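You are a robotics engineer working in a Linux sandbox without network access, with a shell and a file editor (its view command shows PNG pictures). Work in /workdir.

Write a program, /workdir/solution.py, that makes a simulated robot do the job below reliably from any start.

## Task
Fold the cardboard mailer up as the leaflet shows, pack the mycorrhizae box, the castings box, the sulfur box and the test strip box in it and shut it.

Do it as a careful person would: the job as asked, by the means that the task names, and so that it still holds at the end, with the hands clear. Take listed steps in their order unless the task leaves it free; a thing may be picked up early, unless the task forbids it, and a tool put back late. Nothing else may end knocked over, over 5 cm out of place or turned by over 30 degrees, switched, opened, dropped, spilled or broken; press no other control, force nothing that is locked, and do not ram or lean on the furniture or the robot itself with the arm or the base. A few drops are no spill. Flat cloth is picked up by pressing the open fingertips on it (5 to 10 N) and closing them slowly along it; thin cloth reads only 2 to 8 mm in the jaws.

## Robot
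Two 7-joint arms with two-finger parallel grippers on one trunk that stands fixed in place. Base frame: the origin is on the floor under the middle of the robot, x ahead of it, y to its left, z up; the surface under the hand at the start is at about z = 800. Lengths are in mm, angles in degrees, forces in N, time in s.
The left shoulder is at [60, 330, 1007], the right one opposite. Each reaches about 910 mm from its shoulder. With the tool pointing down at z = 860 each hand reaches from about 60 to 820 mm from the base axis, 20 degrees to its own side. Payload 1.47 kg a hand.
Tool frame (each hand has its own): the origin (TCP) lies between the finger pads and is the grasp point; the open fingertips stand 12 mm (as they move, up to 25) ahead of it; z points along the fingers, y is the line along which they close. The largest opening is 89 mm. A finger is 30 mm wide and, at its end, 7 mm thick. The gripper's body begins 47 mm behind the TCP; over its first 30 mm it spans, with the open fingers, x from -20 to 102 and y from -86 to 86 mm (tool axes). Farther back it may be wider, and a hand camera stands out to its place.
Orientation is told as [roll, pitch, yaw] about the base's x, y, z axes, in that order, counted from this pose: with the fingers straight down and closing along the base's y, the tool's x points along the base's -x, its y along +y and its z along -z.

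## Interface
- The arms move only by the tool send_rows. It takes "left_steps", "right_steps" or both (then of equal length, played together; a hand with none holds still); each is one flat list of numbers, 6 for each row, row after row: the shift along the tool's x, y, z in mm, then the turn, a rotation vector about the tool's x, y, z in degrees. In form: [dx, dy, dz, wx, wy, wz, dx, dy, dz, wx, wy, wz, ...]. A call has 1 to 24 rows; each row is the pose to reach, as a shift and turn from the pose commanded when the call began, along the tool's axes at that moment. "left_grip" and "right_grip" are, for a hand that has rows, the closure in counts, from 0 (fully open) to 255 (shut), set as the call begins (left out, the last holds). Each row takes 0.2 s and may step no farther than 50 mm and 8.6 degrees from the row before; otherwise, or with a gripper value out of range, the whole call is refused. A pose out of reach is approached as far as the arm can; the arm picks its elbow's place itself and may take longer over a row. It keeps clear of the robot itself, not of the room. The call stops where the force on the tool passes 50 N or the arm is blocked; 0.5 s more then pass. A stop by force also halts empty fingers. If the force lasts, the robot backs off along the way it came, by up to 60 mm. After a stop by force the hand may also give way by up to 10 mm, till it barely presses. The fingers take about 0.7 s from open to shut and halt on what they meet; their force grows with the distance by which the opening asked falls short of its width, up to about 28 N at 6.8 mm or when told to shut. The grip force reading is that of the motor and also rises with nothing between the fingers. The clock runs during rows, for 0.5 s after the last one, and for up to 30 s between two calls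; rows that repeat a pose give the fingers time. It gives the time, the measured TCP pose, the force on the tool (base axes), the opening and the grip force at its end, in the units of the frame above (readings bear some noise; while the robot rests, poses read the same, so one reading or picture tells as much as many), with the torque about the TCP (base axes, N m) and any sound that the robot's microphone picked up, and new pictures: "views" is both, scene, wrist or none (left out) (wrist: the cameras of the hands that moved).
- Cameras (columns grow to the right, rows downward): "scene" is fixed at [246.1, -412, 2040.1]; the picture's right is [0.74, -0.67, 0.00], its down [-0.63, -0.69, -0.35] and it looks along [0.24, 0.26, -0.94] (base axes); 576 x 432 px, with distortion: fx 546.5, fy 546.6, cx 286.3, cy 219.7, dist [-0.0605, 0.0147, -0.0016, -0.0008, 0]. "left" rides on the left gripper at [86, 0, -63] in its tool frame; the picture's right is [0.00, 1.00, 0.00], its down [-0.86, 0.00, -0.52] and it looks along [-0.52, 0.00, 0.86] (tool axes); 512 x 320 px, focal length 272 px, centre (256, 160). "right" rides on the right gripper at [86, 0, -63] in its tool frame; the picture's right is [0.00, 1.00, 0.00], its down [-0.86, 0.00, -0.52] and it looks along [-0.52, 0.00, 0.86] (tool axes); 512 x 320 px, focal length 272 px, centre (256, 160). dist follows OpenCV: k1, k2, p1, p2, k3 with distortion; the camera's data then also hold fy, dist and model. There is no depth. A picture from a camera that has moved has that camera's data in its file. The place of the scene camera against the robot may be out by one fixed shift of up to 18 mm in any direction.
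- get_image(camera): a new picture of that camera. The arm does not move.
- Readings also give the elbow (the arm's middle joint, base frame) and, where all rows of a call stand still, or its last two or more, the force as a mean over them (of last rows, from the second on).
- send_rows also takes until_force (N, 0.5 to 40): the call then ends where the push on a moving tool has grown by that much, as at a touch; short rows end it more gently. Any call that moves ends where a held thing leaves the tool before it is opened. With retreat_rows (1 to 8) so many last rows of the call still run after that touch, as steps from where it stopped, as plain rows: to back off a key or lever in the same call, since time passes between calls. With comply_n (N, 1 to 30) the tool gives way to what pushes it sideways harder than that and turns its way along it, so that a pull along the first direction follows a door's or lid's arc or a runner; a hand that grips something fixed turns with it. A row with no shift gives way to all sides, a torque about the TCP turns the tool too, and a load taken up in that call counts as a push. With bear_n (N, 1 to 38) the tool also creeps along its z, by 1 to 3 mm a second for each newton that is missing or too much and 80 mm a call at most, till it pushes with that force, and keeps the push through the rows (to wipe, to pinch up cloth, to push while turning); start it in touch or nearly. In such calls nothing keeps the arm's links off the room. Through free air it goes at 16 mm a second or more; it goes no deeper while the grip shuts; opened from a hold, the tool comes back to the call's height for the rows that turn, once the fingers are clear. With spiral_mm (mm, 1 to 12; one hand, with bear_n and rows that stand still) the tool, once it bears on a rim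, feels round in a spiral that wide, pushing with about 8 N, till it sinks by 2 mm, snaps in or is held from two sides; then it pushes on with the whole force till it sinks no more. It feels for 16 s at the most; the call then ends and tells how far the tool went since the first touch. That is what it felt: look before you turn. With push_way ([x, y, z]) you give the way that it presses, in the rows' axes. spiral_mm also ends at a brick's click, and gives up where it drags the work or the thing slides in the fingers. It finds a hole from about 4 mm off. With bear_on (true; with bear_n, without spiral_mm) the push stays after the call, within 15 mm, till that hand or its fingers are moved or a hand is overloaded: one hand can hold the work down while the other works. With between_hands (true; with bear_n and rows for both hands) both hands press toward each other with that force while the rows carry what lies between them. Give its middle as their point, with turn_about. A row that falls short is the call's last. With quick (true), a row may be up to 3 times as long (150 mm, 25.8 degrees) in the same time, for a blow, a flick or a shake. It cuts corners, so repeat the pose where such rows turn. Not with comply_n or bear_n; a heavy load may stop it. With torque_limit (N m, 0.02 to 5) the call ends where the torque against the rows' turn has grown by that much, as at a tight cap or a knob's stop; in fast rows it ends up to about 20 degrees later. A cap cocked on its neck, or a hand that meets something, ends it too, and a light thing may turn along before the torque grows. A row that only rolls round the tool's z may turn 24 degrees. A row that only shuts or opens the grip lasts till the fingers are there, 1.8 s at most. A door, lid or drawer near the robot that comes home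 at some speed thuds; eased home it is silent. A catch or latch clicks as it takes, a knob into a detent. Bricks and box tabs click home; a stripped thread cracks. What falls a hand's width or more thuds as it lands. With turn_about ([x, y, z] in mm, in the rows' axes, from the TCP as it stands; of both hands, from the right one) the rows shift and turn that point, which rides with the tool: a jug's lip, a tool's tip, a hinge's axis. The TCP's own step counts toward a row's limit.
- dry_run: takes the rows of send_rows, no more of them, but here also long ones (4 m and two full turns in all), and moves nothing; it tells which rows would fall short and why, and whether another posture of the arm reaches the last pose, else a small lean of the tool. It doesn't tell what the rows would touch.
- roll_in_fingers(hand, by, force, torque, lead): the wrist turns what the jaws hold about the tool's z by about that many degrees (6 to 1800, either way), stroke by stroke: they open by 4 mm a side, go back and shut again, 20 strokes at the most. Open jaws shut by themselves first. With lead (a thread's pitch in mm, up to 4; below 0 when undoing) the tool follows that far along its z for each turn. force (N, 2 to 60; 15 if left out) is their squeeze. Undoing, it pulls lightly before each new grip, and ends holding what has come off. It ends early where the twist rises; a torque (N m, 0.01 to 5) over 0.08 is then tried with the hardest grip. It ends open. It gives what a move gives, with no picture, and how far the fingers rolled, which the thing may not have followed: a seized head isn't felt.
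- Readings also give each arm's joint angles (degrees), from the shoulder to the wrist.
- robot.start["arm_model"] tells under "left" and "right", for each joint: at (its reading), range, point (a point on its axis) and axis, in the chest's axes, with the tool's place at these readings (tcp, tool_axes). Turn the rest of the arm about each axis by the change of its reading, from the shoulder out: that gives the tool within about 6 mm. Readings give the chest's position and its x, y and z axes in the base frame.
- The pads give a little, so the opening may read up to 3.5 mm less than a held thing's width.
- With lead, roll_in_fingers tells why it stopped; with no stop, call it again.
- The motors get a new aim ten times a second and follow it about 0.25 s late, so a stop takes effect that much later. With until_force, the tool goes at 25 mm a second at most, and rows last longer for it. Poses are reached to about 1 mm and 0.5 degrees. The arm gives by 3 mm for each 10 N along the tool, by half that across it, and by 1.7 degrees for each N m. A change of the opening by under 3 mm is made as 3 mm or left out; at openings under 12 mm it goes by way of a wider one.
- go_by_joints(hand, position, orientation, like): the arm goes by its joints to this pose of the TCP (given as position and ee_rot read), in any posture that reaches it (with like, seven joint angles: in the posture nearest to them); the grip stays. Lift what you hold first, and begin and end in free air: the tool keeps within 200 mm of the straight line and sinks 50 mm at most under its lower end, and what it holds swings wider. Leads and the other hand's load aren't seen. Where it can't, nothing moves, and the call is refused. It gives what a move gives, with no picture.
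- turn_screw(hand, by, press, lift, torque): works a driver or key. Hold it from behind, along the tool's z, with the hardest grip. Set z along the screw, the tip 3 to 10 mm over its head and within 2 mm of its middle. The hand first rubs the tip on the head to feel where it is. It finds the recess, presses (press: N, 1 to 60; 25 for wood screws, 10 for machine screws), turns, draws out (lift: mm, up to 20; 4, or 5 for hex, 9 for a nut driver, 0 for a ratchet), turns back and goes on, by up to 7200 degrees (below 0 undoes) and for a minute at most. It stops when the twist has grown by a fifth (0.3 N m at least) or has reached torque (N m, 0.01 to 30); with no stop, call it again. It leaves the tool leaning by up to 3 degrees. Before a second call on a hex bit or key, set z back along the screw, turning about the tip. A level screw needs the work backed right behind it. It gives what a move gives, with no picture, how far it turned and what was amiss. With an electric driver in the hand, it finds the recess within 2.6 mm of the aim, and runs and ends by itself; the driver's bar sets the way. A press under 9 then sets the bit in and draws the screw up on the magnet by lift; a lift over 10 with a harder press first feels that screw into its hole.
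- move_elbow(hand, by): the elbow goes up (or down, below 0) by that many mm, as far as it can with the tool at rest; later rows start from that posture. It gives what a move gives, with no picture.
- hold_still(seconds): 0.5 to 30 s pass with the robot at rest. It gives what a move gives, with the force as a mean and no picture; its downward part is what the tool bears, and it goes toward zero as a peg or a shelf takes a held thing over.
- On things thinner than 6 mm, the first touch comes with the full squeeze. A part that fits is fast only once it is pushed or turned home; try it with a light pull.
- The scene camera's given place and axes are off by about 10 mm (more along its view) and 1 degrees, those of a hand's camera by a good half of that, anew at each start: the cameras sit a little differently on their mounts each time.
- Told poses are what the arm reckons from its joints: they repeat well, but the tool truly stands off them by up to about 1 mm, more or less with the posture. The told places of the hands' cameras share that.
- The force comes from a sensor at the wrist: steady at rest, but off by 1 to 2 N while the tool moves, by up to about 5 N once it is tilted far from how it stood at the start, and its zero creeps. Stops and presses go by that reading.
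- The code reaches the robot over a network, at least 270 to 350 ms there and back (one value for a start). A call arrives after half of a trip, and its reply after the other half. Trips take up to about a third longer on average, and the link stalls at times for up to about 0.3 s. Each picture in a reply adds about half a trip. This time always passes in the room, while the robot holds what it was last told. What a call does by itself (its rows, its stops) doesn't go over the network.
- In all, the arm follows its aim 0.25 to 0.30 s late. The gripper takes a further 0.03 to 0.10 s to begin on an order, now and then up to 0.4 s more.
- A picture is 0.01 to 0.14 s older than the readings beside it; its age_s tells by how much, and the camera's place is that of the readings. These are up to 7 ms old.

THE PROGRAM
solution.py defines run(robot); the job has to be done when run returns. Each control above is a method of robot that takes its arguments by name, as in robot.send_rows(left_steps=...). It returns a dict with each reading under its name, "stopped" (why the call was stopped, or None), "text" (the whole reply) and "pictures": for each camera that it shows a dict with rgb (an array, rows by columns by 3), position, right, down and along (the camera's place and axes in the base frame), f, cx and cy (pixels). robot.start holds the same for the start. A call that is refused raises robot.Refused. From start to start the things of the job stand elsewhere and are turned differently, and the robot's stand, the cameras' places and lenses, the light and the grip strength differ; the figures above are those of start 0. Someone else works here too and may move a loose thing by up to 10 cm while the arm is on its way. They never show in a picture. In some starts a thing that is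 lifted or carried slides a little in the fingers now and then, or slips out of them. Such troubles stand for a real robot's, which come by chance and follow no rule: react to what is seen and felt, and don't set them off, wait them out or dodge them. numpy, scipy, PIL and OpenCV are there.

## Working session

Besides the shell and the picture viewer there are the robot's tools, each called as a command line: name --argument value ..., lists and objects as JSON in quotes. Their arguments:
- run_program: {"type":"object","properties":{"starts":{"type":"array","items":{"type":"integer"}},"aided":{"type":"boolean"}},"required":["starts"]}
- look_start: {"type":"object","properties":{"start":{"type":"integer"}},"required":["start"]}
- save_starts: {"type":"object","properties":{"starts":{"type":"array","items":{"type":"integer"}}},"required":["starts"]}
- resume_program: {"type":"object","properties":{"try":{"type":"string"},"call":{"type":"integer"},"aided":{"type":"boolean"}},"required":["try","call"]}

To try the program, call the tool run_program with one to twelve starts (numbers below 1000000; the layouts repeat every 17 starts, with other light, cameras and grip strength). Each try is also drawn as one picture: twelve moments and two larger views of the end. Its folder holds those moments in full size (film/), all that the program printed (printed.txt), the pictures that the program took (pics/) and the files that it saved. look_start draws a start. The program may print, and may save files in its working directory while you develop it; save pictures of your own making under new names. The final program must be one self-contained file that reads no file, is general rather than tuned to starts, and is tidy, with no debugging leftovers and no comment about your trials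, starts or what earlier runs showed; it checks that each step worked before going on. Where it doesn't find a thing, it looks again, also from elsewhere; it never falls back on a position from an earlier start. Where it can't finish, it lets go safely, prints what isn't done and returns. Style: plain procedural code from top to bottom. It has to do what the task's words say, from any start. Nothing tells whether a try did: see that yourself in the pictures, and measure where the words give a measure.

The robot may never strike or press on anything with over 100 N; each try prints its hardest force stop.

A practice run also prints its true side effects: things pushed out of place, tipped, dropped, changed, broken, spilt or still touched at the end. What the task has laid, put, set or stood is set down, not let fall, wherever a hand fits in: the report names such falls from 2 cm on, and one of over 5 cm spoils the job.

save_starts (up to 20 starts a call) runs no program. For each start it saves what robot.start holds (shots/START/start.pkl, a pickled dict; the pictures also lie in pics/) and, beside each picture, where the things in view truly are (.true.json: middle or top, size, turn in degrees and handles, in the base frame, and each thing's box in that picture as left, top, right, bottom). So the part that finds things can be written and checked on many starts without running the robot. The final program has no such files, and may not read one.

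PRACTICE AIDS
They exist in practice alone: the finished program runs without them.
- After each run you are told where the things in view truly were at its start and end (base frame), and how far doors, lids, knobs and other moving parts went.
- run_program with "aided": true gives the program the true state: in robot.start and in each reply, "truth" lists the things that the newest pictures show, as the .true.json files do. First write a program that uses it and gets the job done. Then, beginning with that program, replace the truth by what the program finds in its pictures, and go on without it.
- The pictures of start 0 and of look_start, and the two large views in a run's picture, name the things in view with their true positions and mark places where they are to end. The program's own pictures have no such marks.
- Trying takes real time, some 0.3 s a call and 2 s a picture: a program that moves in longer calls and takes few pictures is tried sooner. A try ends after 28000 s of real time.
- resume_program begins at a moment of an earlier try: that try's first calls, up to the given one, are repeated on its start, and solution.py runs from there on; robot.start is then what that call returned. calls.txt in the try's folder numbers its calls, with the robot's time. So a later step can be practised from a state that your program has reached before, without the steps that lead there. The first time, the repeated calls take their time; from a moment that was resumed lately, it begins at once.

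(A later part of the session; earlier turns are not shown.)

```bash
cd /workdir && for d in runs/074_start{0,7,11,9} runs/069_start3; do echo "## $d"; awk '/== raise the back wall/{p=1} /== turn in the left/{p=0} p' $d/log.txt | grep -E "fold_back|swing" | cut -c1-150 | head -13; done; ls runs/076_start23/pics | grep png | tail -16 | tr '\n' ' '
```

```text
## runs/074_start0
53 swing:247 R(-51,-210,176) w70 J[66, -28, -41, 132, -19, 71, -48]
54 swing:247 L(2.6,-0.3,183) w89 J[-30, 26, 84, 108, -41, 63, -120]
55 fold_back:644 L(-2.1,-0.2,24) w71
58 fold_back:647 [l (0.8,1.2,21)] R(172,-118,14) w0
59 fold_back:648 [l (0.8,1.5,21)] R(36,-65,98) F(2.3,-1.4,-0.2) w0 B=100 LID=6 rwg=2
60 fold_back:649 [l (0.7,1.2,21)] R(151,-95,46) w0 B=45 LID=1
63 fold_back:651 L(-50,210,176) w71
64 swing:247 L(-49,209,176) w71 J[87, -21, -62, 121, -19, 70, 116]
65 fold_back:653 L(-0.2,162,136) w71
68 fold_back:655 [l (-1.7,-1.0,24)] R(-21,-61,68) F(4.9,-0.7,2.7) w0 LID=13 lbe=-4 rbe=-3
69 fold_back:656 [l (-1.8,-1.0,24)] [r (3.5,-1.1,1.7)] LID=10 lbe=-10 rbe=-10
70 fold_back:657 [l (-1.4,-0.8,23)] R(29,-188,135) F(0.9,-0.8,0.0) w0 lbe=-1 rbe=-1
71 fold_back:657 [l (-1.6,-1.1,23)] R(-49,-210,172) w0 B=82 LID=1
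## runs/074_start7
52 swing:247 R(-50,-210,176) w71 J[78, -26, -61, 123, -24, 72, -64]
53 swing:247 L(2.3,0.2,183) w89 J[-9, 34, 70, 92, -47, 72, -109]
54 fold_back:644 L(-1.8,-0.1,24) w71
57 fold_back:647 [l (3.0,0.8,17)] R(171,-118,14) F(-1.0,0.5,-0.1) w0
58 fold_back:648 [l (2.9,1.2,18)] R(37,-65,98) F(1.4,0.8,0.2) w0 B=99 LID=6 rwg=2
59 fold_back:649 [l (2.8,0.8,18)] R(150,-96,47) w0 B=45 LID=1
62 fold_back:651 L(-49,210,176) w71
63 swing:247 L(-50,209,176) w71 J[100, -20, -67, 119, -20, 70, 132]
64 fold_back:653 L(-0.1,163,136) w71
67 fold_back:655 [l (-2.4,-0.3,24)] R(-22,-61,68) F(3.9,0.7,2.9) w0 lbe=-4 rbe=-3
68 fold_back:656 [l (-2.5,-0.1,24)] lbe=-10 rbe=-10
69 fold_back:657 [l (-2.7,0,23)] R(29,-187,136) w0 lbe=-1 rbe=-1
70 fold_back:657 [l (-2.3,-0.2,23)] R(-50,-210,169) w0 B=82
## runs/074_start11
52 swing:247 R(-50,-210,176) w70 J[72, -23, -57, 124, -21, 71, -67]
53 swing:247 L(2.1,-0.2,183) F(0.3,-0.9,0.5) w89 J[-6, 35, 69, 90, -48, 72, -109]
54 fold_back:644 L(-3.1,-0.7,24) w71
57 fold_back:647 [l (2.4,1.2,21)] R(172,-117,15) w0
58 fold_back:648 [l (2.3,1.6,21)] R(37,-66,97) F(1.5,0.5,-0.2) w0 B=99 LID=6 rwg=2
59 fold_back:649 [l (2.0,1.5,21)] R(151,-95,48) w0 B=45 LID=1
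62 fold_back:651 L(-49,210,177) w70
63 swing:247 L(-50,210,176) w70 J[104, -20, -71, 118, -20, 70, 132]
64 fold_back:653 L(-0.9,162,135) w70
67 fold_back:655 [l (-1.5,-1.4,22)] R(-22,-60,68) F(3.2,1.3,2.6) w0 LID=13 lbe=-4 rbe=-3 @[515, -73, 0, 0]
68 fold_back:656 [l (-1.7,-1.3,22)] LID=10 lbe=-9 rbe=-9
69 fold_back:657 [l (-1.5,-1.5,21)] R(29,-187,135) w0 lbe=-1 rbe=-1
70 fold_back:657 [l (-1.4,-1.4,22)] R(-50,-211,170) w0 B=82 LID=1
## runs/074_start9
52 swing:247 L(-50,208,176) w71 J[78, -23, -58, 124, -21, 71, -59]
53 swing:247 R(1.2,1.2,183) w89 J[-17, 30, 73, 98, -44, 68, -114]
54 fold_back:644 R(-1.3,1.0,24) w71
57 fold_back:647 L(172,117,15) w0 [r (3.0,-1.4,20)]
58 fold_back:648 L(37,67,97) F(1.1,0.8,0.7) w0 [r (2.6,-1.7,20)] B=99 LID=6 lwg=2
59 fold_back:649 L(150,94,47) w0 [r (2.6,-1.5,20)] B=45 LID=1
62 fold_back:651 R(-51,-209,176) w71
63 swing:247 R(-50,-209,176) w71 J[95, -20, -67, 119, -20, 70, 125]
64 fold_back:653 R(-0.4,-161,135) w71
67 fold_back:655 L(-22,61,68) F(4.1,-0.9,2.5) w0 [r (-1.7,0.5,23)] lbe=-3 rbe=-4
68 fold_back:656 [r (-1.7,0.3,23)] lbe=-9 rbe=-9 @[517, 31, 2, 0]
69 fold_back:657 L(30,188,136) w0 [r (-2.0,0.3,23)] lbe=-1 rbe=-1
70 fold_back:657 L(-49,210,170) w0 [r (-0.9,0,24)] B=82
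## runs/069_start3
53 swing:244 R(-51,-209,176) w71 J[67, -24, -56, 124, -21, 71, -70]
54 swing:244 L(1.7,-0.7,183) w89 J[0, 40, 68, 84, -51, 76, -108]
55 fold_back:641 L(-0.7,-0.8,25) w72 @[521, -101, 1, 17]
59 fold_back:644 [l (3.1,1.9,19)] R(172,-118,15) w0
60 fold_back:645 [l (3.0,2.2,20)] R(37,-65,96) F(1.8,0,-0.5) w0 B=99 LID=6 rwg=1
61 fold_back:646 [l (2.7,2.0,20)] R(151,-95,47) w0 B=45 LID=1
64 fold_back:648 L(-50,210,176) w70
65 swing:244 L(-49,210,177) w70 J[117, -20, -80, 114, -21, 71, 135]
66 fold_back:650 L(-0.5,161,135) F(0.6,-0.8,-0.3) w70
69 fold_back:652 [l (-1.1,-0.7,20)] R(-22,-60,67) F(4.2,0,2.7) w0 LID=14 lbe=-4 rbe=-3
70 fold_back:653 [l (-1.2,-0.3,20)] LID=10 lbe=-10 rbe=-10
71 fold_back:654 [l (-0.9,-0.6,20)] R(30,-189,135) w0 lbe=-1 rbe=-1
72 fold_back:654 [l (-0.5,-0.9,20)] R(-49,-210,170) w0 B=82 LID=1
153_right.png 177_right.png 219_right.png 244_left.png 274_left.png 277_left.png 280_left.png 283_left.png 300_left.png 305_left.png 307_left.png 318_left.png 323_left.png 325_left.png 336_left.png 340_left.png 
```

```bash
cd /workdir && ls && cat mk.sh && wc -l src/*.py && cat src/a_head.py
```

```text
__pycache__
dev
mk.sh
pics
pl.sh
runs
shots
solution.py
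src
start0
v
#!/bin/sh
# no argument: the final program; else with the practice layer and the given extra lines
cd /workdir; cat src/a_head.py src/b_motion.py src/c_sight.py src/d_steps.py > solution.py
if [ $# -gt 0 ]; then cat dev/dbg.py dev/m9b.py >> solution.py; printf '\n%s\n' "$@" >> solution.py; fi
python3 -m py_compile solution.py
   57 src/a_head.py
  237 src/b_motion.py
  240 src/c_sight.py
  550 src/d_steps.py
 1084 total
"""Folds the cardboard mailer, packs the four boxes in it and shuts it.

Places on the mailer are given as (u, v, z): u from the middle of its floor toward the lid, v to
the left, z up from the table. A side s is 1 for the left hand and -1 for the right one.
"""
import re

import cv2
import numpy as np
from scipy.optimize import least_squares
from scipy.spatial.transform import Rotation

HAND = {1: 'left', -1: 'right'}
DOWN = np.diag([-1.0, 1.0, -1.0])
TABLE = 800.0

# Jaw opening, the grip counts that give it, and how far the fingertips then stand ahead of the TCP.
OPENINGS = [0, 7.7, 19.2, 37.2, 54.4, 72.4, 89.2]
COUNTS = [255, 230, 200, 150, 100, 50, 0]
REACHES = [25, 25.4, 25.9, 25.0, 22.6, 18.3, 11.5]

# The flat blank. Each panel: the panel it hangs on, a point and the direction of its crease, its outline.
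PANELS = {
    'floor': (None, (51.5, 0), (0, 1), [(-51.6, -88.3), (51.5, -88.3), (51.5, 88.3), (-51.6, 88.3)]),
    'front': ('floor', (-51.6, 0), (0, 1), [(-51.6, -85), (-104.7, -85), (-104.7, 85), (-51.6, 85)]),
    'back': ('floor', (51.5, 0), (0, -1), [(51.5, -85), (104.6, -85), (104.6, 85), (51.5, 85)]),
    'lid': ('back', (104.6, 0), (0, -1), [(104.6, -77), (203.8, -77), (203.8, 77), (104.6, 77)]),
    'tuck': ('lid', (203.8, 0), (0, -1), [(203.8, -72), (235, -71.5), (244.5, -66), (250, -55),
                                         (250, 55), (244.5, 66), (235, 71.5), (203.8, 72)]),
}
EAR = [(53.5, 85), (53.5, 127), (57, 131.5), (87.3, 131.5), (101.5, 102), (101.5, 85)]
for part, parent, crease, outline in (
        ('front ear', 'front', 85, [(-u, v) for u, v in EAR]),
        ('back ear', 'back', 85, EAR),
        ('wing', 'lid', 77, [(105.5, 77), (108, 85.5), (116, 96.7), (130, 109), (148, 119.7), (181, 119.7), (197, 77)]),
        ('wall', 'floor', 88.3, [(-52.7, 88.3), (-52.7, 141.3), (52.7, 141.3), (52.7, 88.3)]),
        ('rim', '{} wall', 141.3, [(-48.8, 141.3), (-48.8, 148), (48.8, 148), (48.8, 141.3)]),
        ('lining', '{} rim', 148, [(-48.8, 148), (-45.2, 198.4), (45.2, 198.4), (48.8, 148)])):
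    for sign, word in HAND.items():
        PANELS[f'{word} {part}'] = (parent.format(word), (0, sign * crease), (sign, 0),
                                    [(u, sign * v) for u, v in outline])

# Each box's colour in the plane of log(R/G) and log(G/B): its direction in degrees, the strength at which
# it begins, and a gain that evens out the four.
BOXES = {'mycorrhizae box': (233, 0.05, 2.2), 'castings box': (143, 0.03, 1.6),
         'sulfur box': (85, 0.4, 0.9), 'test strip box': (9, 0.1, 0.9)}
BOX_SIZE = np.array([62.0, 38.0, 20.0])

# What is known of the room: the mailer's place, each crease's angle and the box in sight; and of each hand, how its
# camera is shifted (0 to 2) and turned (3 to 5) on its mount and how it stands off its readings (6 and 7).
KNOWN = dict.fromkeys(['x', 'y', 'yaw', *PANELS], 0.0)
KNOWN.update({(word, k): 0.0 for word in HAND.values() for k in range(8)})
PLACES = {}    # where each box was last seen
AIM = {}       # the pose that each hand was last sent to
LAST = {}      # the newest readings
```

```bash
cd /workdir && cat src/b_motion.py src/c_sight.py
```

```text
# ---------------------------------------------------------------- poses

def turn(*vector):
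    """Rotation matrix of a rotation vector in degrees."""
    return cv2.Rodrigues(np.radians(np.array(vector, float)))[0]


def sincos(angle):
    return np.sin(np.radians(angle)), np.cos(np.radians(angle))


def reach(width):
    return float(np.interp(width, OPENINGS, REACHES))


def measured(s):
    """The hand's pose, as (position, axes) in the base frame, at the last reading."""
    position = np.array(LAST[HAND[s] + '_position']) + [KNOWN[HAND[s], 6], KNOWN[HAND[s], 7], 0]
    return position, Rotation.from_euler('xyz', LAST[HAND[s] + '_ee_rot'], degrees=True).as_matrix() @ DOWN


def opening(s):
    return LAST[HAND[s] + '_width']


def force_on(s):
    return np.array(LAST[HAND[s] + '_force'])


def to_base(pose):
    heading = turn(0, 0, KNOWN['yaw'])
    return heading @ pose[0] + [KNOWN['x'], KNOWN['y'], TABLE], heading @ pose[1]


def to_mailer(point):
    return (np.array(point) - [KNOWN['x'], KNOWN['y'], TABLE]) @ turn(0, 0, KNOWN['yaw'])


def from_base(pose):
    return to_mailer(pose[0]), turn(0, 0, -KNOWN['yaw']) @ pose[1]


def present(s):
    """The hand's pose in the mailer's frame."""
    return from_base(measured(s))


def tip(u, v, z, yaw=0, lean_u=0, lean_v=0, point=(0, 0, 25)):
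    """The pose that puts a point of the tool at (u, v, z), with the wrist leaning toward +u and +v."""
    slope = np.tan(np.radians([-lean_v, lean_u, 0]))
    size = max(np.linalg.norm(slope), 1e-9)
    axes = turn(*slope / size * np.degrees(np.arctan(size))) @ turn(0, 0, yaw) @ DOWN
    return np.array([u, v, z]) - axes @ point, axes


def shifted(pose, u, v, z):
    return pose[0] + [u, v, z], pose[1]


def turned(pose, centre, *vector):
    return centre + turn(*vector) @ (pose[0] - centre), turn(*vector) @ pose[1]


def onto(pose, point, normal, width=0):
    """Shifts a pose along a plane's normal till the foremost corner of the fingertips lies in that plane."""
    normal = np.array(normal)
    corners = [(x, y * (width / 2 + 7), reach(width)) for x in (-15, 15) for y in (-1, 1)]
    return pose[0] - normal * np.min((pose[0] + corners @ pose[1].T - point) @ normal), pose[1]


def sunk(s, pose, depth):
    """The aim that presses straight down at a pose: the arm gives more readily away from its shoulder."""
    toward = (to_mailer([60, s * 330, TABLE]) - pose[0]) * [1, 1, 0]
    return pose[0] + depth * (0.42 * toward / np.linalg.norm(toward) - [0, 0, 1]), pose[1]


def standby(s, yaw=0):
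    return tip(-50, s * 210, 170, yaw)


# ---------------------------------------------------------------- motion

def require(condition, otherwise):
    if not condition:
        raise RuntimeError(otherwise)


def rows_between(start, end, step, twist):
    vector = np.degrees(Rotation.from_matrix(start[1].T @ end[1]).as_rotvec())
    count = int(np.ceil(max(np.linalg.norm(end[0] - start[0]) / step, np.linalg.norm(vector) / twist, 0.5) - 0.001))
    return [(start[0] + (end[0] - start[0]) * k / count, start[1] @ turn(*vector * k / count)) for k in range(1, count + 1)]


def send(robot, rows, width, guard):
    """Sends rows (poses in the base frame, for one or both hands) and notes where each hand is then aimed."""
    order = dict(guard)
    for s, poses in rows.items():
        position, axes = AIM[s]
        steps = [[*(pose[0] - position) @ axes, *Rotation.from_matrix(axes.T @ pose[1]).as_rotvec(degrees=True)] for pose in poses]
        order[HAND[s] + '_steps'] = np.round(steps, 3).ravel().tolist()
        if width is not None:
            order[HAND[s] + '_grip'] = int(round(np.interp(width, OPENINGS, COUNTS)))
    LAST.update(robot.send_rows(**order))
    for s in HAND:
        # The aim is taken from the reading unless the hand is being pushed off it; a stop resets both hands.
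        aim, force = rows[s][-1] if s in rows else AIM[s], np.linalg.norm(force_on(s))
        pushed = s not in rows or (force > 4 and np.linalg.norm(aim[0] - measured(s)[0]) < 3 + force)
        AIM[s] = aim if pushed and not LAST['stopped'] else measured(s)


def move(robot, ways, width=None, step=40, twist=8, **guard):
    """Leads each hand through its poses, the jaws going to the width first; a guard (until_force) ends it
    at a touch. A hand that is holding the card down keeps its push. Returns what was heard."""
    ways, heard, jolts = {s: [to_base(pose) for pose in way] for s, way in ways.items()}, '', 0
    resting = {s: AIM[s] for s in HAND if s not in ways}
    for _ in range(60):
        rows = {s: [row for pair in zip([AIM[s]] + way, way) for row in rows_between(*pair, step, twist)]
                for s, way in ways.items()}
        count = max(map(len, rows.values()))
        rows = {s: poses + poses[-1:] * (count - len(poses)) for s, poses in rows.items()}
        send(robot, {s: poses[:24] for s, poses in rows.items()}, width, guard)
        heard += ' '.join(re.findall('heard: (.*)', LAST['text']))
        done, stopped = min(count, 24), LAST['stopped']
        if stopped:
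            if 'held thing left' not in stopped:
                if guard:
                    break
                jolts += 1
                require(jolts < 3 and not any(HAND[s] + ' hand' in stopped for s in ways), 'a move was stopped: ' + stopped)
            row = re.search(r'row (\d+)', stopped)
            done = int(row.group(1)) - 1 if row else 0
            for s, aim in resting.items():
                if np.linalg.norm(aim[0] - AIM[s][0]) > 4:
                    go(robot, s, [from_base(aim)], step=5)
        elif short := re.search(r'out of reach.*?row (\d+).*?short by ([\d.]+)', LAST['text']):
            done = int(short.group(1))
            require(done < count or float(short.group(2)) < 15, 'a place is out of reach')
        if done == count:
            break
        ways = {s: poses[done:] for s, poses in rows.items()}
    return heard


def go(robot, s, way, width=None, **pace):
    return move(robot, {s: way}, width, **pace)


def wait(robot, seconds):
    LAST.update(robot.hold_still(seconds=seconds))


def arm_points(robot, s, joints):
    """The tool's position and axes and the joints' places at these joint angles, in the base frame."""
    model = robot.start['arm_model'][HAND[s]]
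    axes, origin, points = np.array(robot.start['chest axes']).T, np.array(robot.start['chest position']), []
    for axis, point, angle in zip(np.array(model['axis']), np.array(model['point']), joints - model['at']):
        points.append(axes @ point + origin)
        axes = axes @ turn(*axis * angle)
        origin = points[-1] - axes @ point
    return axes @ model['tcp'] + origin, axes @ np.array(model['tool_axes']).T, points


def posture(robot, s, position, axes, slanted):
    """Joint angles for a pose, with the elbow out to its own side, clear of the other arm."""
    now, elbow_out = np.array(LAST[HAND[s] + '_joint angles']), 140 if slanted else 110
    bearing = np.degrees(np.arctan2(330 - s * position[1], position[0] - 60))
    roll = (bearing + s * Rotation.from_matrix(axes @ DOWN).as_euler('xyz', degrees=True)[2] + 25) % 360 - 195
    low, high = np.array([[-165, -110, -165, 3, -165, -90, -168], [165, 112, 165, 175, 165, 172, 168]])

    def misfit(joints, guess):
        tool, tool_axes, points = arm_points(robot, s, joints)
        outward = np.cross([0, 0, s], points[4] - points[0])
        elbow = (points[3] - points[0]) @ outward / np.linalg.norm(outward)
        return np.r_[tool - position, 200 * cv2.Rodrigues(tool_axes.T @ axes)[0].ravel(),
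                     0.03 * (elbow - elbow_out), 0.003 * (joints - guess)]

    choices = []
    for shoulder in ([bearing - 70, 30, 70], [bearing + 60, -25, -60]):
        guess = np.clip(shoulder + ([135, -105, 40, 110] if slanted else [115, -20, 75, roll]), low + 1, high - 1)
        found = least_squares(misfit, guess, bounds=(low, high), args=(guess,))
        strain = np.abs(found.x - now)[:3].sum() + 4 * max(0, np.abs(found.x[[0, 2]]).max() - 125)
        choices.append((100 * np.linalg.norm(found.fun[:7]) + strain, found.x.tolist()))
    return min(choices)[1]


def swing(robot, s, pose, slanted=False):
    """Goes through free air to a pose, in a good posture."""
    position, axes = to_base(pose)
    try:
        LAST.update(robot.go_by_joints(
            hand=HAND[s], position=position.tolist(), like=posture(robot, s, position, axes, slanted),
            orientation=Rotation.from_matrix(axes @ DOWN).as_euler('xyz', degrees=True).tolist()))
        AIM[s] = measured(s)
    except robot.Refused:
        go(robot, s, [standby(s, s * 135), pose])


def lift(robot, s, distance=130):
    """Draws the hand back along its fingers."""
    position, axes = present(s)
    go(robot, s, [(position - axes[:, 2] * back, axes) for back in (0, 15, distance)], step=30)


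def bear_down(robot, s, pose):
    """Presses down at a pose with about 20 N."""
    depth = 13
    go(robot, s, [pose, sunk(s, pose, depth)], step=5)
    for _ in range(3):
        missing = 20 - force_on(s)[2]
        if abs(missing) > 4:
            depth += np.clip(missing / 2, -7, 7)
            go(robot, s, [sunk(s, pose, depth)], step=4)
    require(force_on(s)[2] > 12, 'the hand finds nothing to press on')


def catch_edge(robot, s, beside, against):
    """Sets a fingertip on the table beside an edge of the card and pushes it hard against that edge."""
    for _ in range(3):
        go(robot, s, [shifted(beside, 0, 0, 8)])
        free = force_on(s)
        for depth in (0.5, 1.5, 2.5, 3.5, 5):
            go(robot, s, [shifted(beside, 0, 0, -depth)], step=3)
            if force_on(s)[2] - free[2] > 1.5:
                break
        go(robot, s, [shifted(against, 0, 0, 0.5 - depth)], step=3)
        if np.linalg.norm((force_on(s) - free)[:2]) > 5:
            return
        go(robot, s, [shifted(against, 0, 0, 8)])
    raise RuntimeError("the fingertip gets no hold on the card's edge")


def hold(robot, s, u, v, yaw, lean_u, lean_v, width, above=15):
    """Holds the card down on the table with the fingertips."""
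    pose = tip(u, v, above, yaw, lean_u, lean_v, (0, 0, reach(width)))
    go(robot, s, [pose], width, step=25)
    bear_down(robot, s, onto(pose, (0, 0, 2), (0, 0, 1), width))


# ---------------------------------------------------------------- sight

def mailer_solids(known):
    """The corners of each panel, as a slab 3 mm thick, in the base frame."""
    placed = {None: (turn(0, 0, known['yaw']), np.array([known['x'], known['y'], TABLE]))}
    solids = {}
    for name, (parent, point, axis, outline) in PANELS.items():
        axes, origin = placed[parent]
        bent, point = turn(axis[0] * known[name], axis[1] * known[name], 0), np.array([*point, 1.5])
        axes, origin = placed[name] = axes @ bent, origin + axes @ (point - bent @ point)
        solids[name] = np.array([(u, v, z) for z in (0, 3) for u, v in outline]) @ axes.T + origin
    return solids


def box_solids(known):
    """The corners of the box that is being looked for."""
    corners = np.array([(x, y, z) for x in (-0.5, 0.5) for y in (-0.5, 0.5) for z in (-0.5, 0.5)]) * BOX_SIZE
    axes = turn(0, 0, known['box yaw']) @ turn(known['box roll'], 0, 0)
    return {'box': corners @ axes.T + [known['box x'], known['box y'], known['box z']]}


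def hand_solids(looking):
    """Generous hulls round the fingers, and round the body of the hand that is not looking."""
    solids = []
    for s in HAND:
        (position, axes), half = measured(s), opening(s) / 2
        tip = reach(opening(s)) + 2
        hulls = [[(x, side * y, z) for x in (-19, 19) for y, z in ((half - 3, tip), (half + 11, tip), (half - 3, -47), (half + 42, -47))]
                 for side in (1, -1)]
        if s != looking:
            hulls.append([(x, y, z) for x in (-45, 45) for y in (-60, 60) for z in (-45, -260)])
            hulls.append([(x, y, z) for x in (0, 115) for y in (-30, 30) for z in (-45, -110)])
        solids += [np.array(hull) @ axes.T + position for hull in hulls]
    return solids


def project(view, points, known=KNOWN):
    error = [known[view['hand'], k] for k in range(8)]
    seen = ((points - view['position'] - [*error[6:], 0]) @ view['axes'] - error[:3]) @ turn(*error[3:6])
    return view['f'] * seen[..., :2] / np.maximum(seen[..., 2:], 5) + view['centre']


def paint(shape, outlines):
    mask = np.zeros(shape, np.uint8)
    for outline in outlines:
        cv2.fillConvexPoly(mask, cv2.convexHull(np.round(np.clip(outline, -2e3, 2e3) * 16).astype(np.int32)), 1, shift=4)
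    return mask


def sample(image, places, outside=0):
    return cv2.remap(image, places.astype(np.float32), None, cv2.INTER_LINEAR, borderValue=outside)


def read_picture(s, picture):
    """A hand camera's picture as log colours against the table's, with the camera's place and what the hands leave free."""
    smooth = cv2.GaussianBlur(picture['rgb'].astype(np.float32), (0, 0), 0.7)
    colour = np.log(smooth + 4)
    unclipped = colour[smooth.max(2) < 245]
    colour -= np.median(unclipped[unclipped[:, 2] >= np.percentile(unclipped[:, 2], 85)], axis=0)
    view = {'hand': HAND[s], 'colour': colour, 'position': np.array(picture['position']), 'f': picture['f'],
            'axes': np.array([picture['right'], picture['down'], picture['along']]).T,
            'centre': np.array([picture['cx'], picture['cy']]) - 0.5}
    clouds = [np.linspace(solid[:, None], solid[None], 12).reshape(-1, 3) for solid in hand_solids(s)]
    clouds = [cloud[(cloud - view['position']) @ view['axes'][:, 2] > 10] for cloud in clouds]
    view['free'] = 1 - paint(colour.shape[:2], [project(view, cloud) for cloud in clouds if len(cloud)])
    return view


def card_tint(colour):
    return colour[..., 0] - colour[..., 2]


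def box_tint(name):
    direction, floor, gain = BOXES[name]
    sine, cosine = sincos(direction)

    def tint(colour):
        red, blue = colour[..., 0] - colour[..., 1], colour[..., 1] - colour[..., 2]
        return np.float32(np.maximum(gain * (red * cosine + blue * sine - 0.8 * abs(blue * cosine - red * sine) - floor), 0))
    return tint


def search(view, model, tint, prefix, level, radius, yaws):
    """Puts a thing where, within the radius of its present place, its outline best encloses its tint.
    Returns the share of the outline's inside that has the tint, less the share of the surroundings."""
    centre, cell, eye = np.array([KNOWN[prefix + 'x'], KNOWN[prefix + 'y']]), 2.5, view['position']
    shapes = []
    for yaw in yaws:
        solids = model({**KNOWN, prefix + 'yaw': yaw}).values()
        shapes.append([((eye + (solid - eye) * (level - eye[2]) / np.minimum(solid[:, 2:] - eye[2], -60))[:, :2] - centre) / cell
                       for solid in solids])
    half, margin = int(max(np.abs(np.vstack(shape)).max() for shape in shapes)) + 7, int(radius / cell)
    steps = np.arange(-half - margin, half + margin + 1) * cell
    plane = np.stack(np.broadcast_arrays(centre[0] + steps, centre[1] + steps[:, None], level), axis=-1)
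    strength = np.clip(tint(view['colour']) * 5 - 0.6, 0, 1) * view['free']
    top, best = sample(np.float32(strength), project(view, plane)), (-1, 0, 0, 0)
    for yaw, shape in zip(yaws, shapes):
        inside = paint((2 * half + 1,) * 2, [outline + half for outline in shape])
        ring = cv2.dilate(inside, np.ones((13, 13))) - inside
        _, score, _, place = cv2.minMaxLoc(cv2.matchTemplate(top, np.float32(inside / inside.sum() - ring / ring.sum()), cv2.TM_CCORR))
        best = max(best, (score, *(centre + (np.array(place) - margin) * cell), yaw))
    KNOWN.update(zip((prefix + 'x', prefix + 'y', prefix + 'yaw'), best[1:]))
    return best[0]


def outline_points(view, solids):
    """Points on the solids' common outline: their place, outward normal, and the two corners they lie between."""
    corners = [project(view, solid).astype(np.float32) for solid in solids.values()]
    covered = paint(view['free'].shape, corners)
    found, first = [], 0
    for pixels in corners:
        hull = cv2.convexHull(pixels, returnPoints=False).ravel()
        for i, j in zip(hull, np.roll(hull, -1)):
            edge = pixels[j] - pixels[i]
            length = np.linalg.norm(edge)
            for at in np.arange(2.5, min(length, 1500) - 2, 3):
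                found.append([*(pixels[i] + edge * at / length), edge[1] / length, -edge[0] / length, first + i, first + j])
        first += len(pixels)
    found = np.array(found).reshape(-1, 6)
    across = found[:, None, :2] + found[:, None, 2:4] * np.array([-3, 2, 4])[:, None]
    return found[sample(view['free'], across).all(1) & ~sample(covered, across[:, 1:]).any(1)]


def find_edges(tint, points, span):
    """How far out along each normal the tint falls to the table's; NaN where it does not within the span."""
    offsets = np.arange(-span - 2, span + 2.1, 0.5)
    profile = sample(tint, points[:, None, :2] + points[:, None, 2:4] * offsets[:, None], np.nan)
    inside, outside = (profile[:, :-8] + profile[:, 2:-6]) / 2, (profile[:, 6:-2] + profile[:, 8:]) / 2
    fall = np.nan_to_num(inside - outside)
    score = fall * ((outside < 0.25) & (inside > 0.2)) / (1 + (offsets[4:-4] / span) ** 2 / 2)
    rows, best = np.arange(len(points)), np.clip(score.argmax(1), 1, fall.shape[1] - 2)
    before, peak, after = (fall[rows, best + k] for k in (-1, 0, 1))
    between = np.clip((after - before) / np.maximum(2 * (2 * peak - before - after), 1e-6), -1, 1)
    return np.where(score[rows, best] > 0.12, offsets[4:-4][best] + between / 2, np.nan)


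def fit(views, model, tint, loose, spans=(14, 8, 4, 3)):
    """Moves the loose entries of KNOWN (name: how far it may well be off) till the model's outline lies on the
    edges in the views. Returns the share of the outline that was found there."""
    names, spread = list(loose), np.array(list(loose.values()), float)
    start = np.array([KNOWN[name] for name in names])
    tints = [tint(view['colour']) for view in views]
    change = np.zeros(len(names))

    def misfit(change, matches):
        known = {**KNOWN, **dict(zip(names, start + change * spread))}
        corners, parts = np.vstack(list(model(known).values())), []
        for view, (places, first, second) in zip(views, matches):
            pixels = project(view, corners, known)
            edge, arm = pixels[second] - pixels[first], places - pixels[first]
            parts.append((edge[:, 0] * arm[:, 1] - edge[:, 1] * arm[:, 0]) / np.linalg.norm(edge, axis=1))
        return np.concatenate(parts)

    for span in spans:
        matches, expected = [], 0
        for view, image in zip(views, tints):
            points = outline_points(view, model(KNOWN))
            expected += len(points)
            offset = find_edges(image, points, span) if len(points) else np.zeros(0)
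            points, offset = points[np.isfinite(offset)], offset[np.isfinite(offset)]
            matches.append((points[:, :2] + points[:, 2:4] * offset[:, None], *points[:, 4:].T.astype(int)))
        errors = misfit(change, matches)
        slopes = np.array([misfit(change + step, matches) - errors for step in 0.01 * np.eye(len(names))]).T / 0.01
        step = np.zeros(len(names))
        for scale in np.geomspace(span, span / 5, 8):
            weights = 0.3 / (1 + ((errors + slopes @ step) / scale) ** 2)
            step = -np.linalg.solve(slopes.T * weights @ slopes + np.eye(len(names)), slopes.T * weights @ errors + change)
        change += step
        KNOWN.update(zip(names, start + change * spread))
    return np.sum(np.abs(errors + slopes @ step) < 1.5) / max(expected, 20)


def take_view(robot, s):
    LAST.update(robot.get_image(camera=HAND[s]))
    return read_picture(s, LAST['pictures'][HAND[s]])


def scan_creases(view, names):
    """Sets each of these creases to the angle at which the model best covers the card in the view."""
    gain = (np.clip(card_tint(view['colour']) * 5 - 0.6, 0, 1) - 0.5) * view['free']
    for name in names:
        scores = {}
        for angle in [KNOWN[name], *range(-8, 130, 6)]:
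            outlines = [project(view, solid) for solid in mailer_solids({**KNOWN, name: angle}).values()]
            scores[angle] = np.sum(gain * paint(gain.shape, outlines)) - 1.5 * abs(angle - KNOWN[name])
        KNOWN[name] = max(scores, key=scores.get)


def locate(view, creases):
    """Finds the mailer's place and these creases' angles in a view. If it is not near where it was, looks farther.
    With its back wall only a little bent it may rest on the lid instead of the floor."""
    before, found = dict(KNOWN), []
    for farther in (False, True):
        for tipped in [0, KNOWN['back']][:1 + (15 < KNOWN['back'] < 40)]:
            KNOWN['floor'] = tipped
            if farther:
                search(view, mailer_solids, card_tint, '', TABLE, 140, KNOWN['yaw'] + np.arange(-32, 33, 4))
            loose = {'x': 8, 'y': 8, 'yaw': 4, **{name: 1.5 for name in PANELS if KNOWN[name]}}
            fit([view], mailer_solids, card_tint, {'x': 8, 'y': 8, 'yaw': 4}, (12, 6))
            scan_creases(view, creases)
            share = fit([view], mailer_solids, card_tint, {**loose, **dict.fromkeys(creases, 8)}, (8, 5, 3, 3))
            if share > 0.8:
                return True
            found.append((share, dict(KNOWN)))
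            KNOWN.update(before)
    share, known = max(found, key=lambda entry: entry[0])
    if share > 0.65:
        KNOWN.update(known)
    return share > 0.65


def look(robot, s, expected):
    """Looks at the mailer, from a second place too if need be, and measures the creases that have been worked."""
    KNOWN.update(expected)
    for aside in (False, True):
        swing(robot, s, standby(s, s * 270 * aside))
        go(robot, s, [tip(0, s * 175, 185, s * 270, 0, s * 15) if aside else tip(-50, s * 160, 170, 0, 0, s * 22)], 89)
        found = locate(take_view(robot, s), expected)
        go(robot, s, [standby(s, s * 270 * aside)])
        if found:
            return
    raise RuntimeError('the mailer is not to be seen')


def find_box(view, name, near, radius):
    """Looks for a box, flat or on its side, within a radius of a place and notes where it lies.
    Returns the share of its outline that was found."""
    best, tint, shape = 0, box_tint(name), view['free'].shape
    for roll, height in ((0, 10), (90, 19)):
        KNOWN.update({'box x': near[0], 'box y': near[1], 'box z': TABLE + height, 'box roll': roll})
        if search(view, box_solids, tint, 'box ', TABLE + height, radius, range(-90, 90, 10)) < 0.08:
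            continue
        around = cv2.dilate(paint(shape, [project(view, box_solids(KNOWN)['box'])]), np.ones((15, 15)))
        tinted = np.argwhere(cv2.medianBlur(tint(view['colour']), 3) * around > 0.15)[:, ::-1]
        silhouette = cv2.GaussianBlur(np.float32(paint(shape, [tinted] if len(tinted) else [])), (0, 0), 1)
        share = fit([view], box_solids, lambda colour: silhouette, {'box x': 10, 'box y': 10, 'box yaw': 15}, (8, 5, 3, 3))
        if share > best + 0.15:
            best, PLACES[name] = share, np.array([KNOWN['box x'], KNOWN['box y'], KNOWN['box yaw']])
    return best
```

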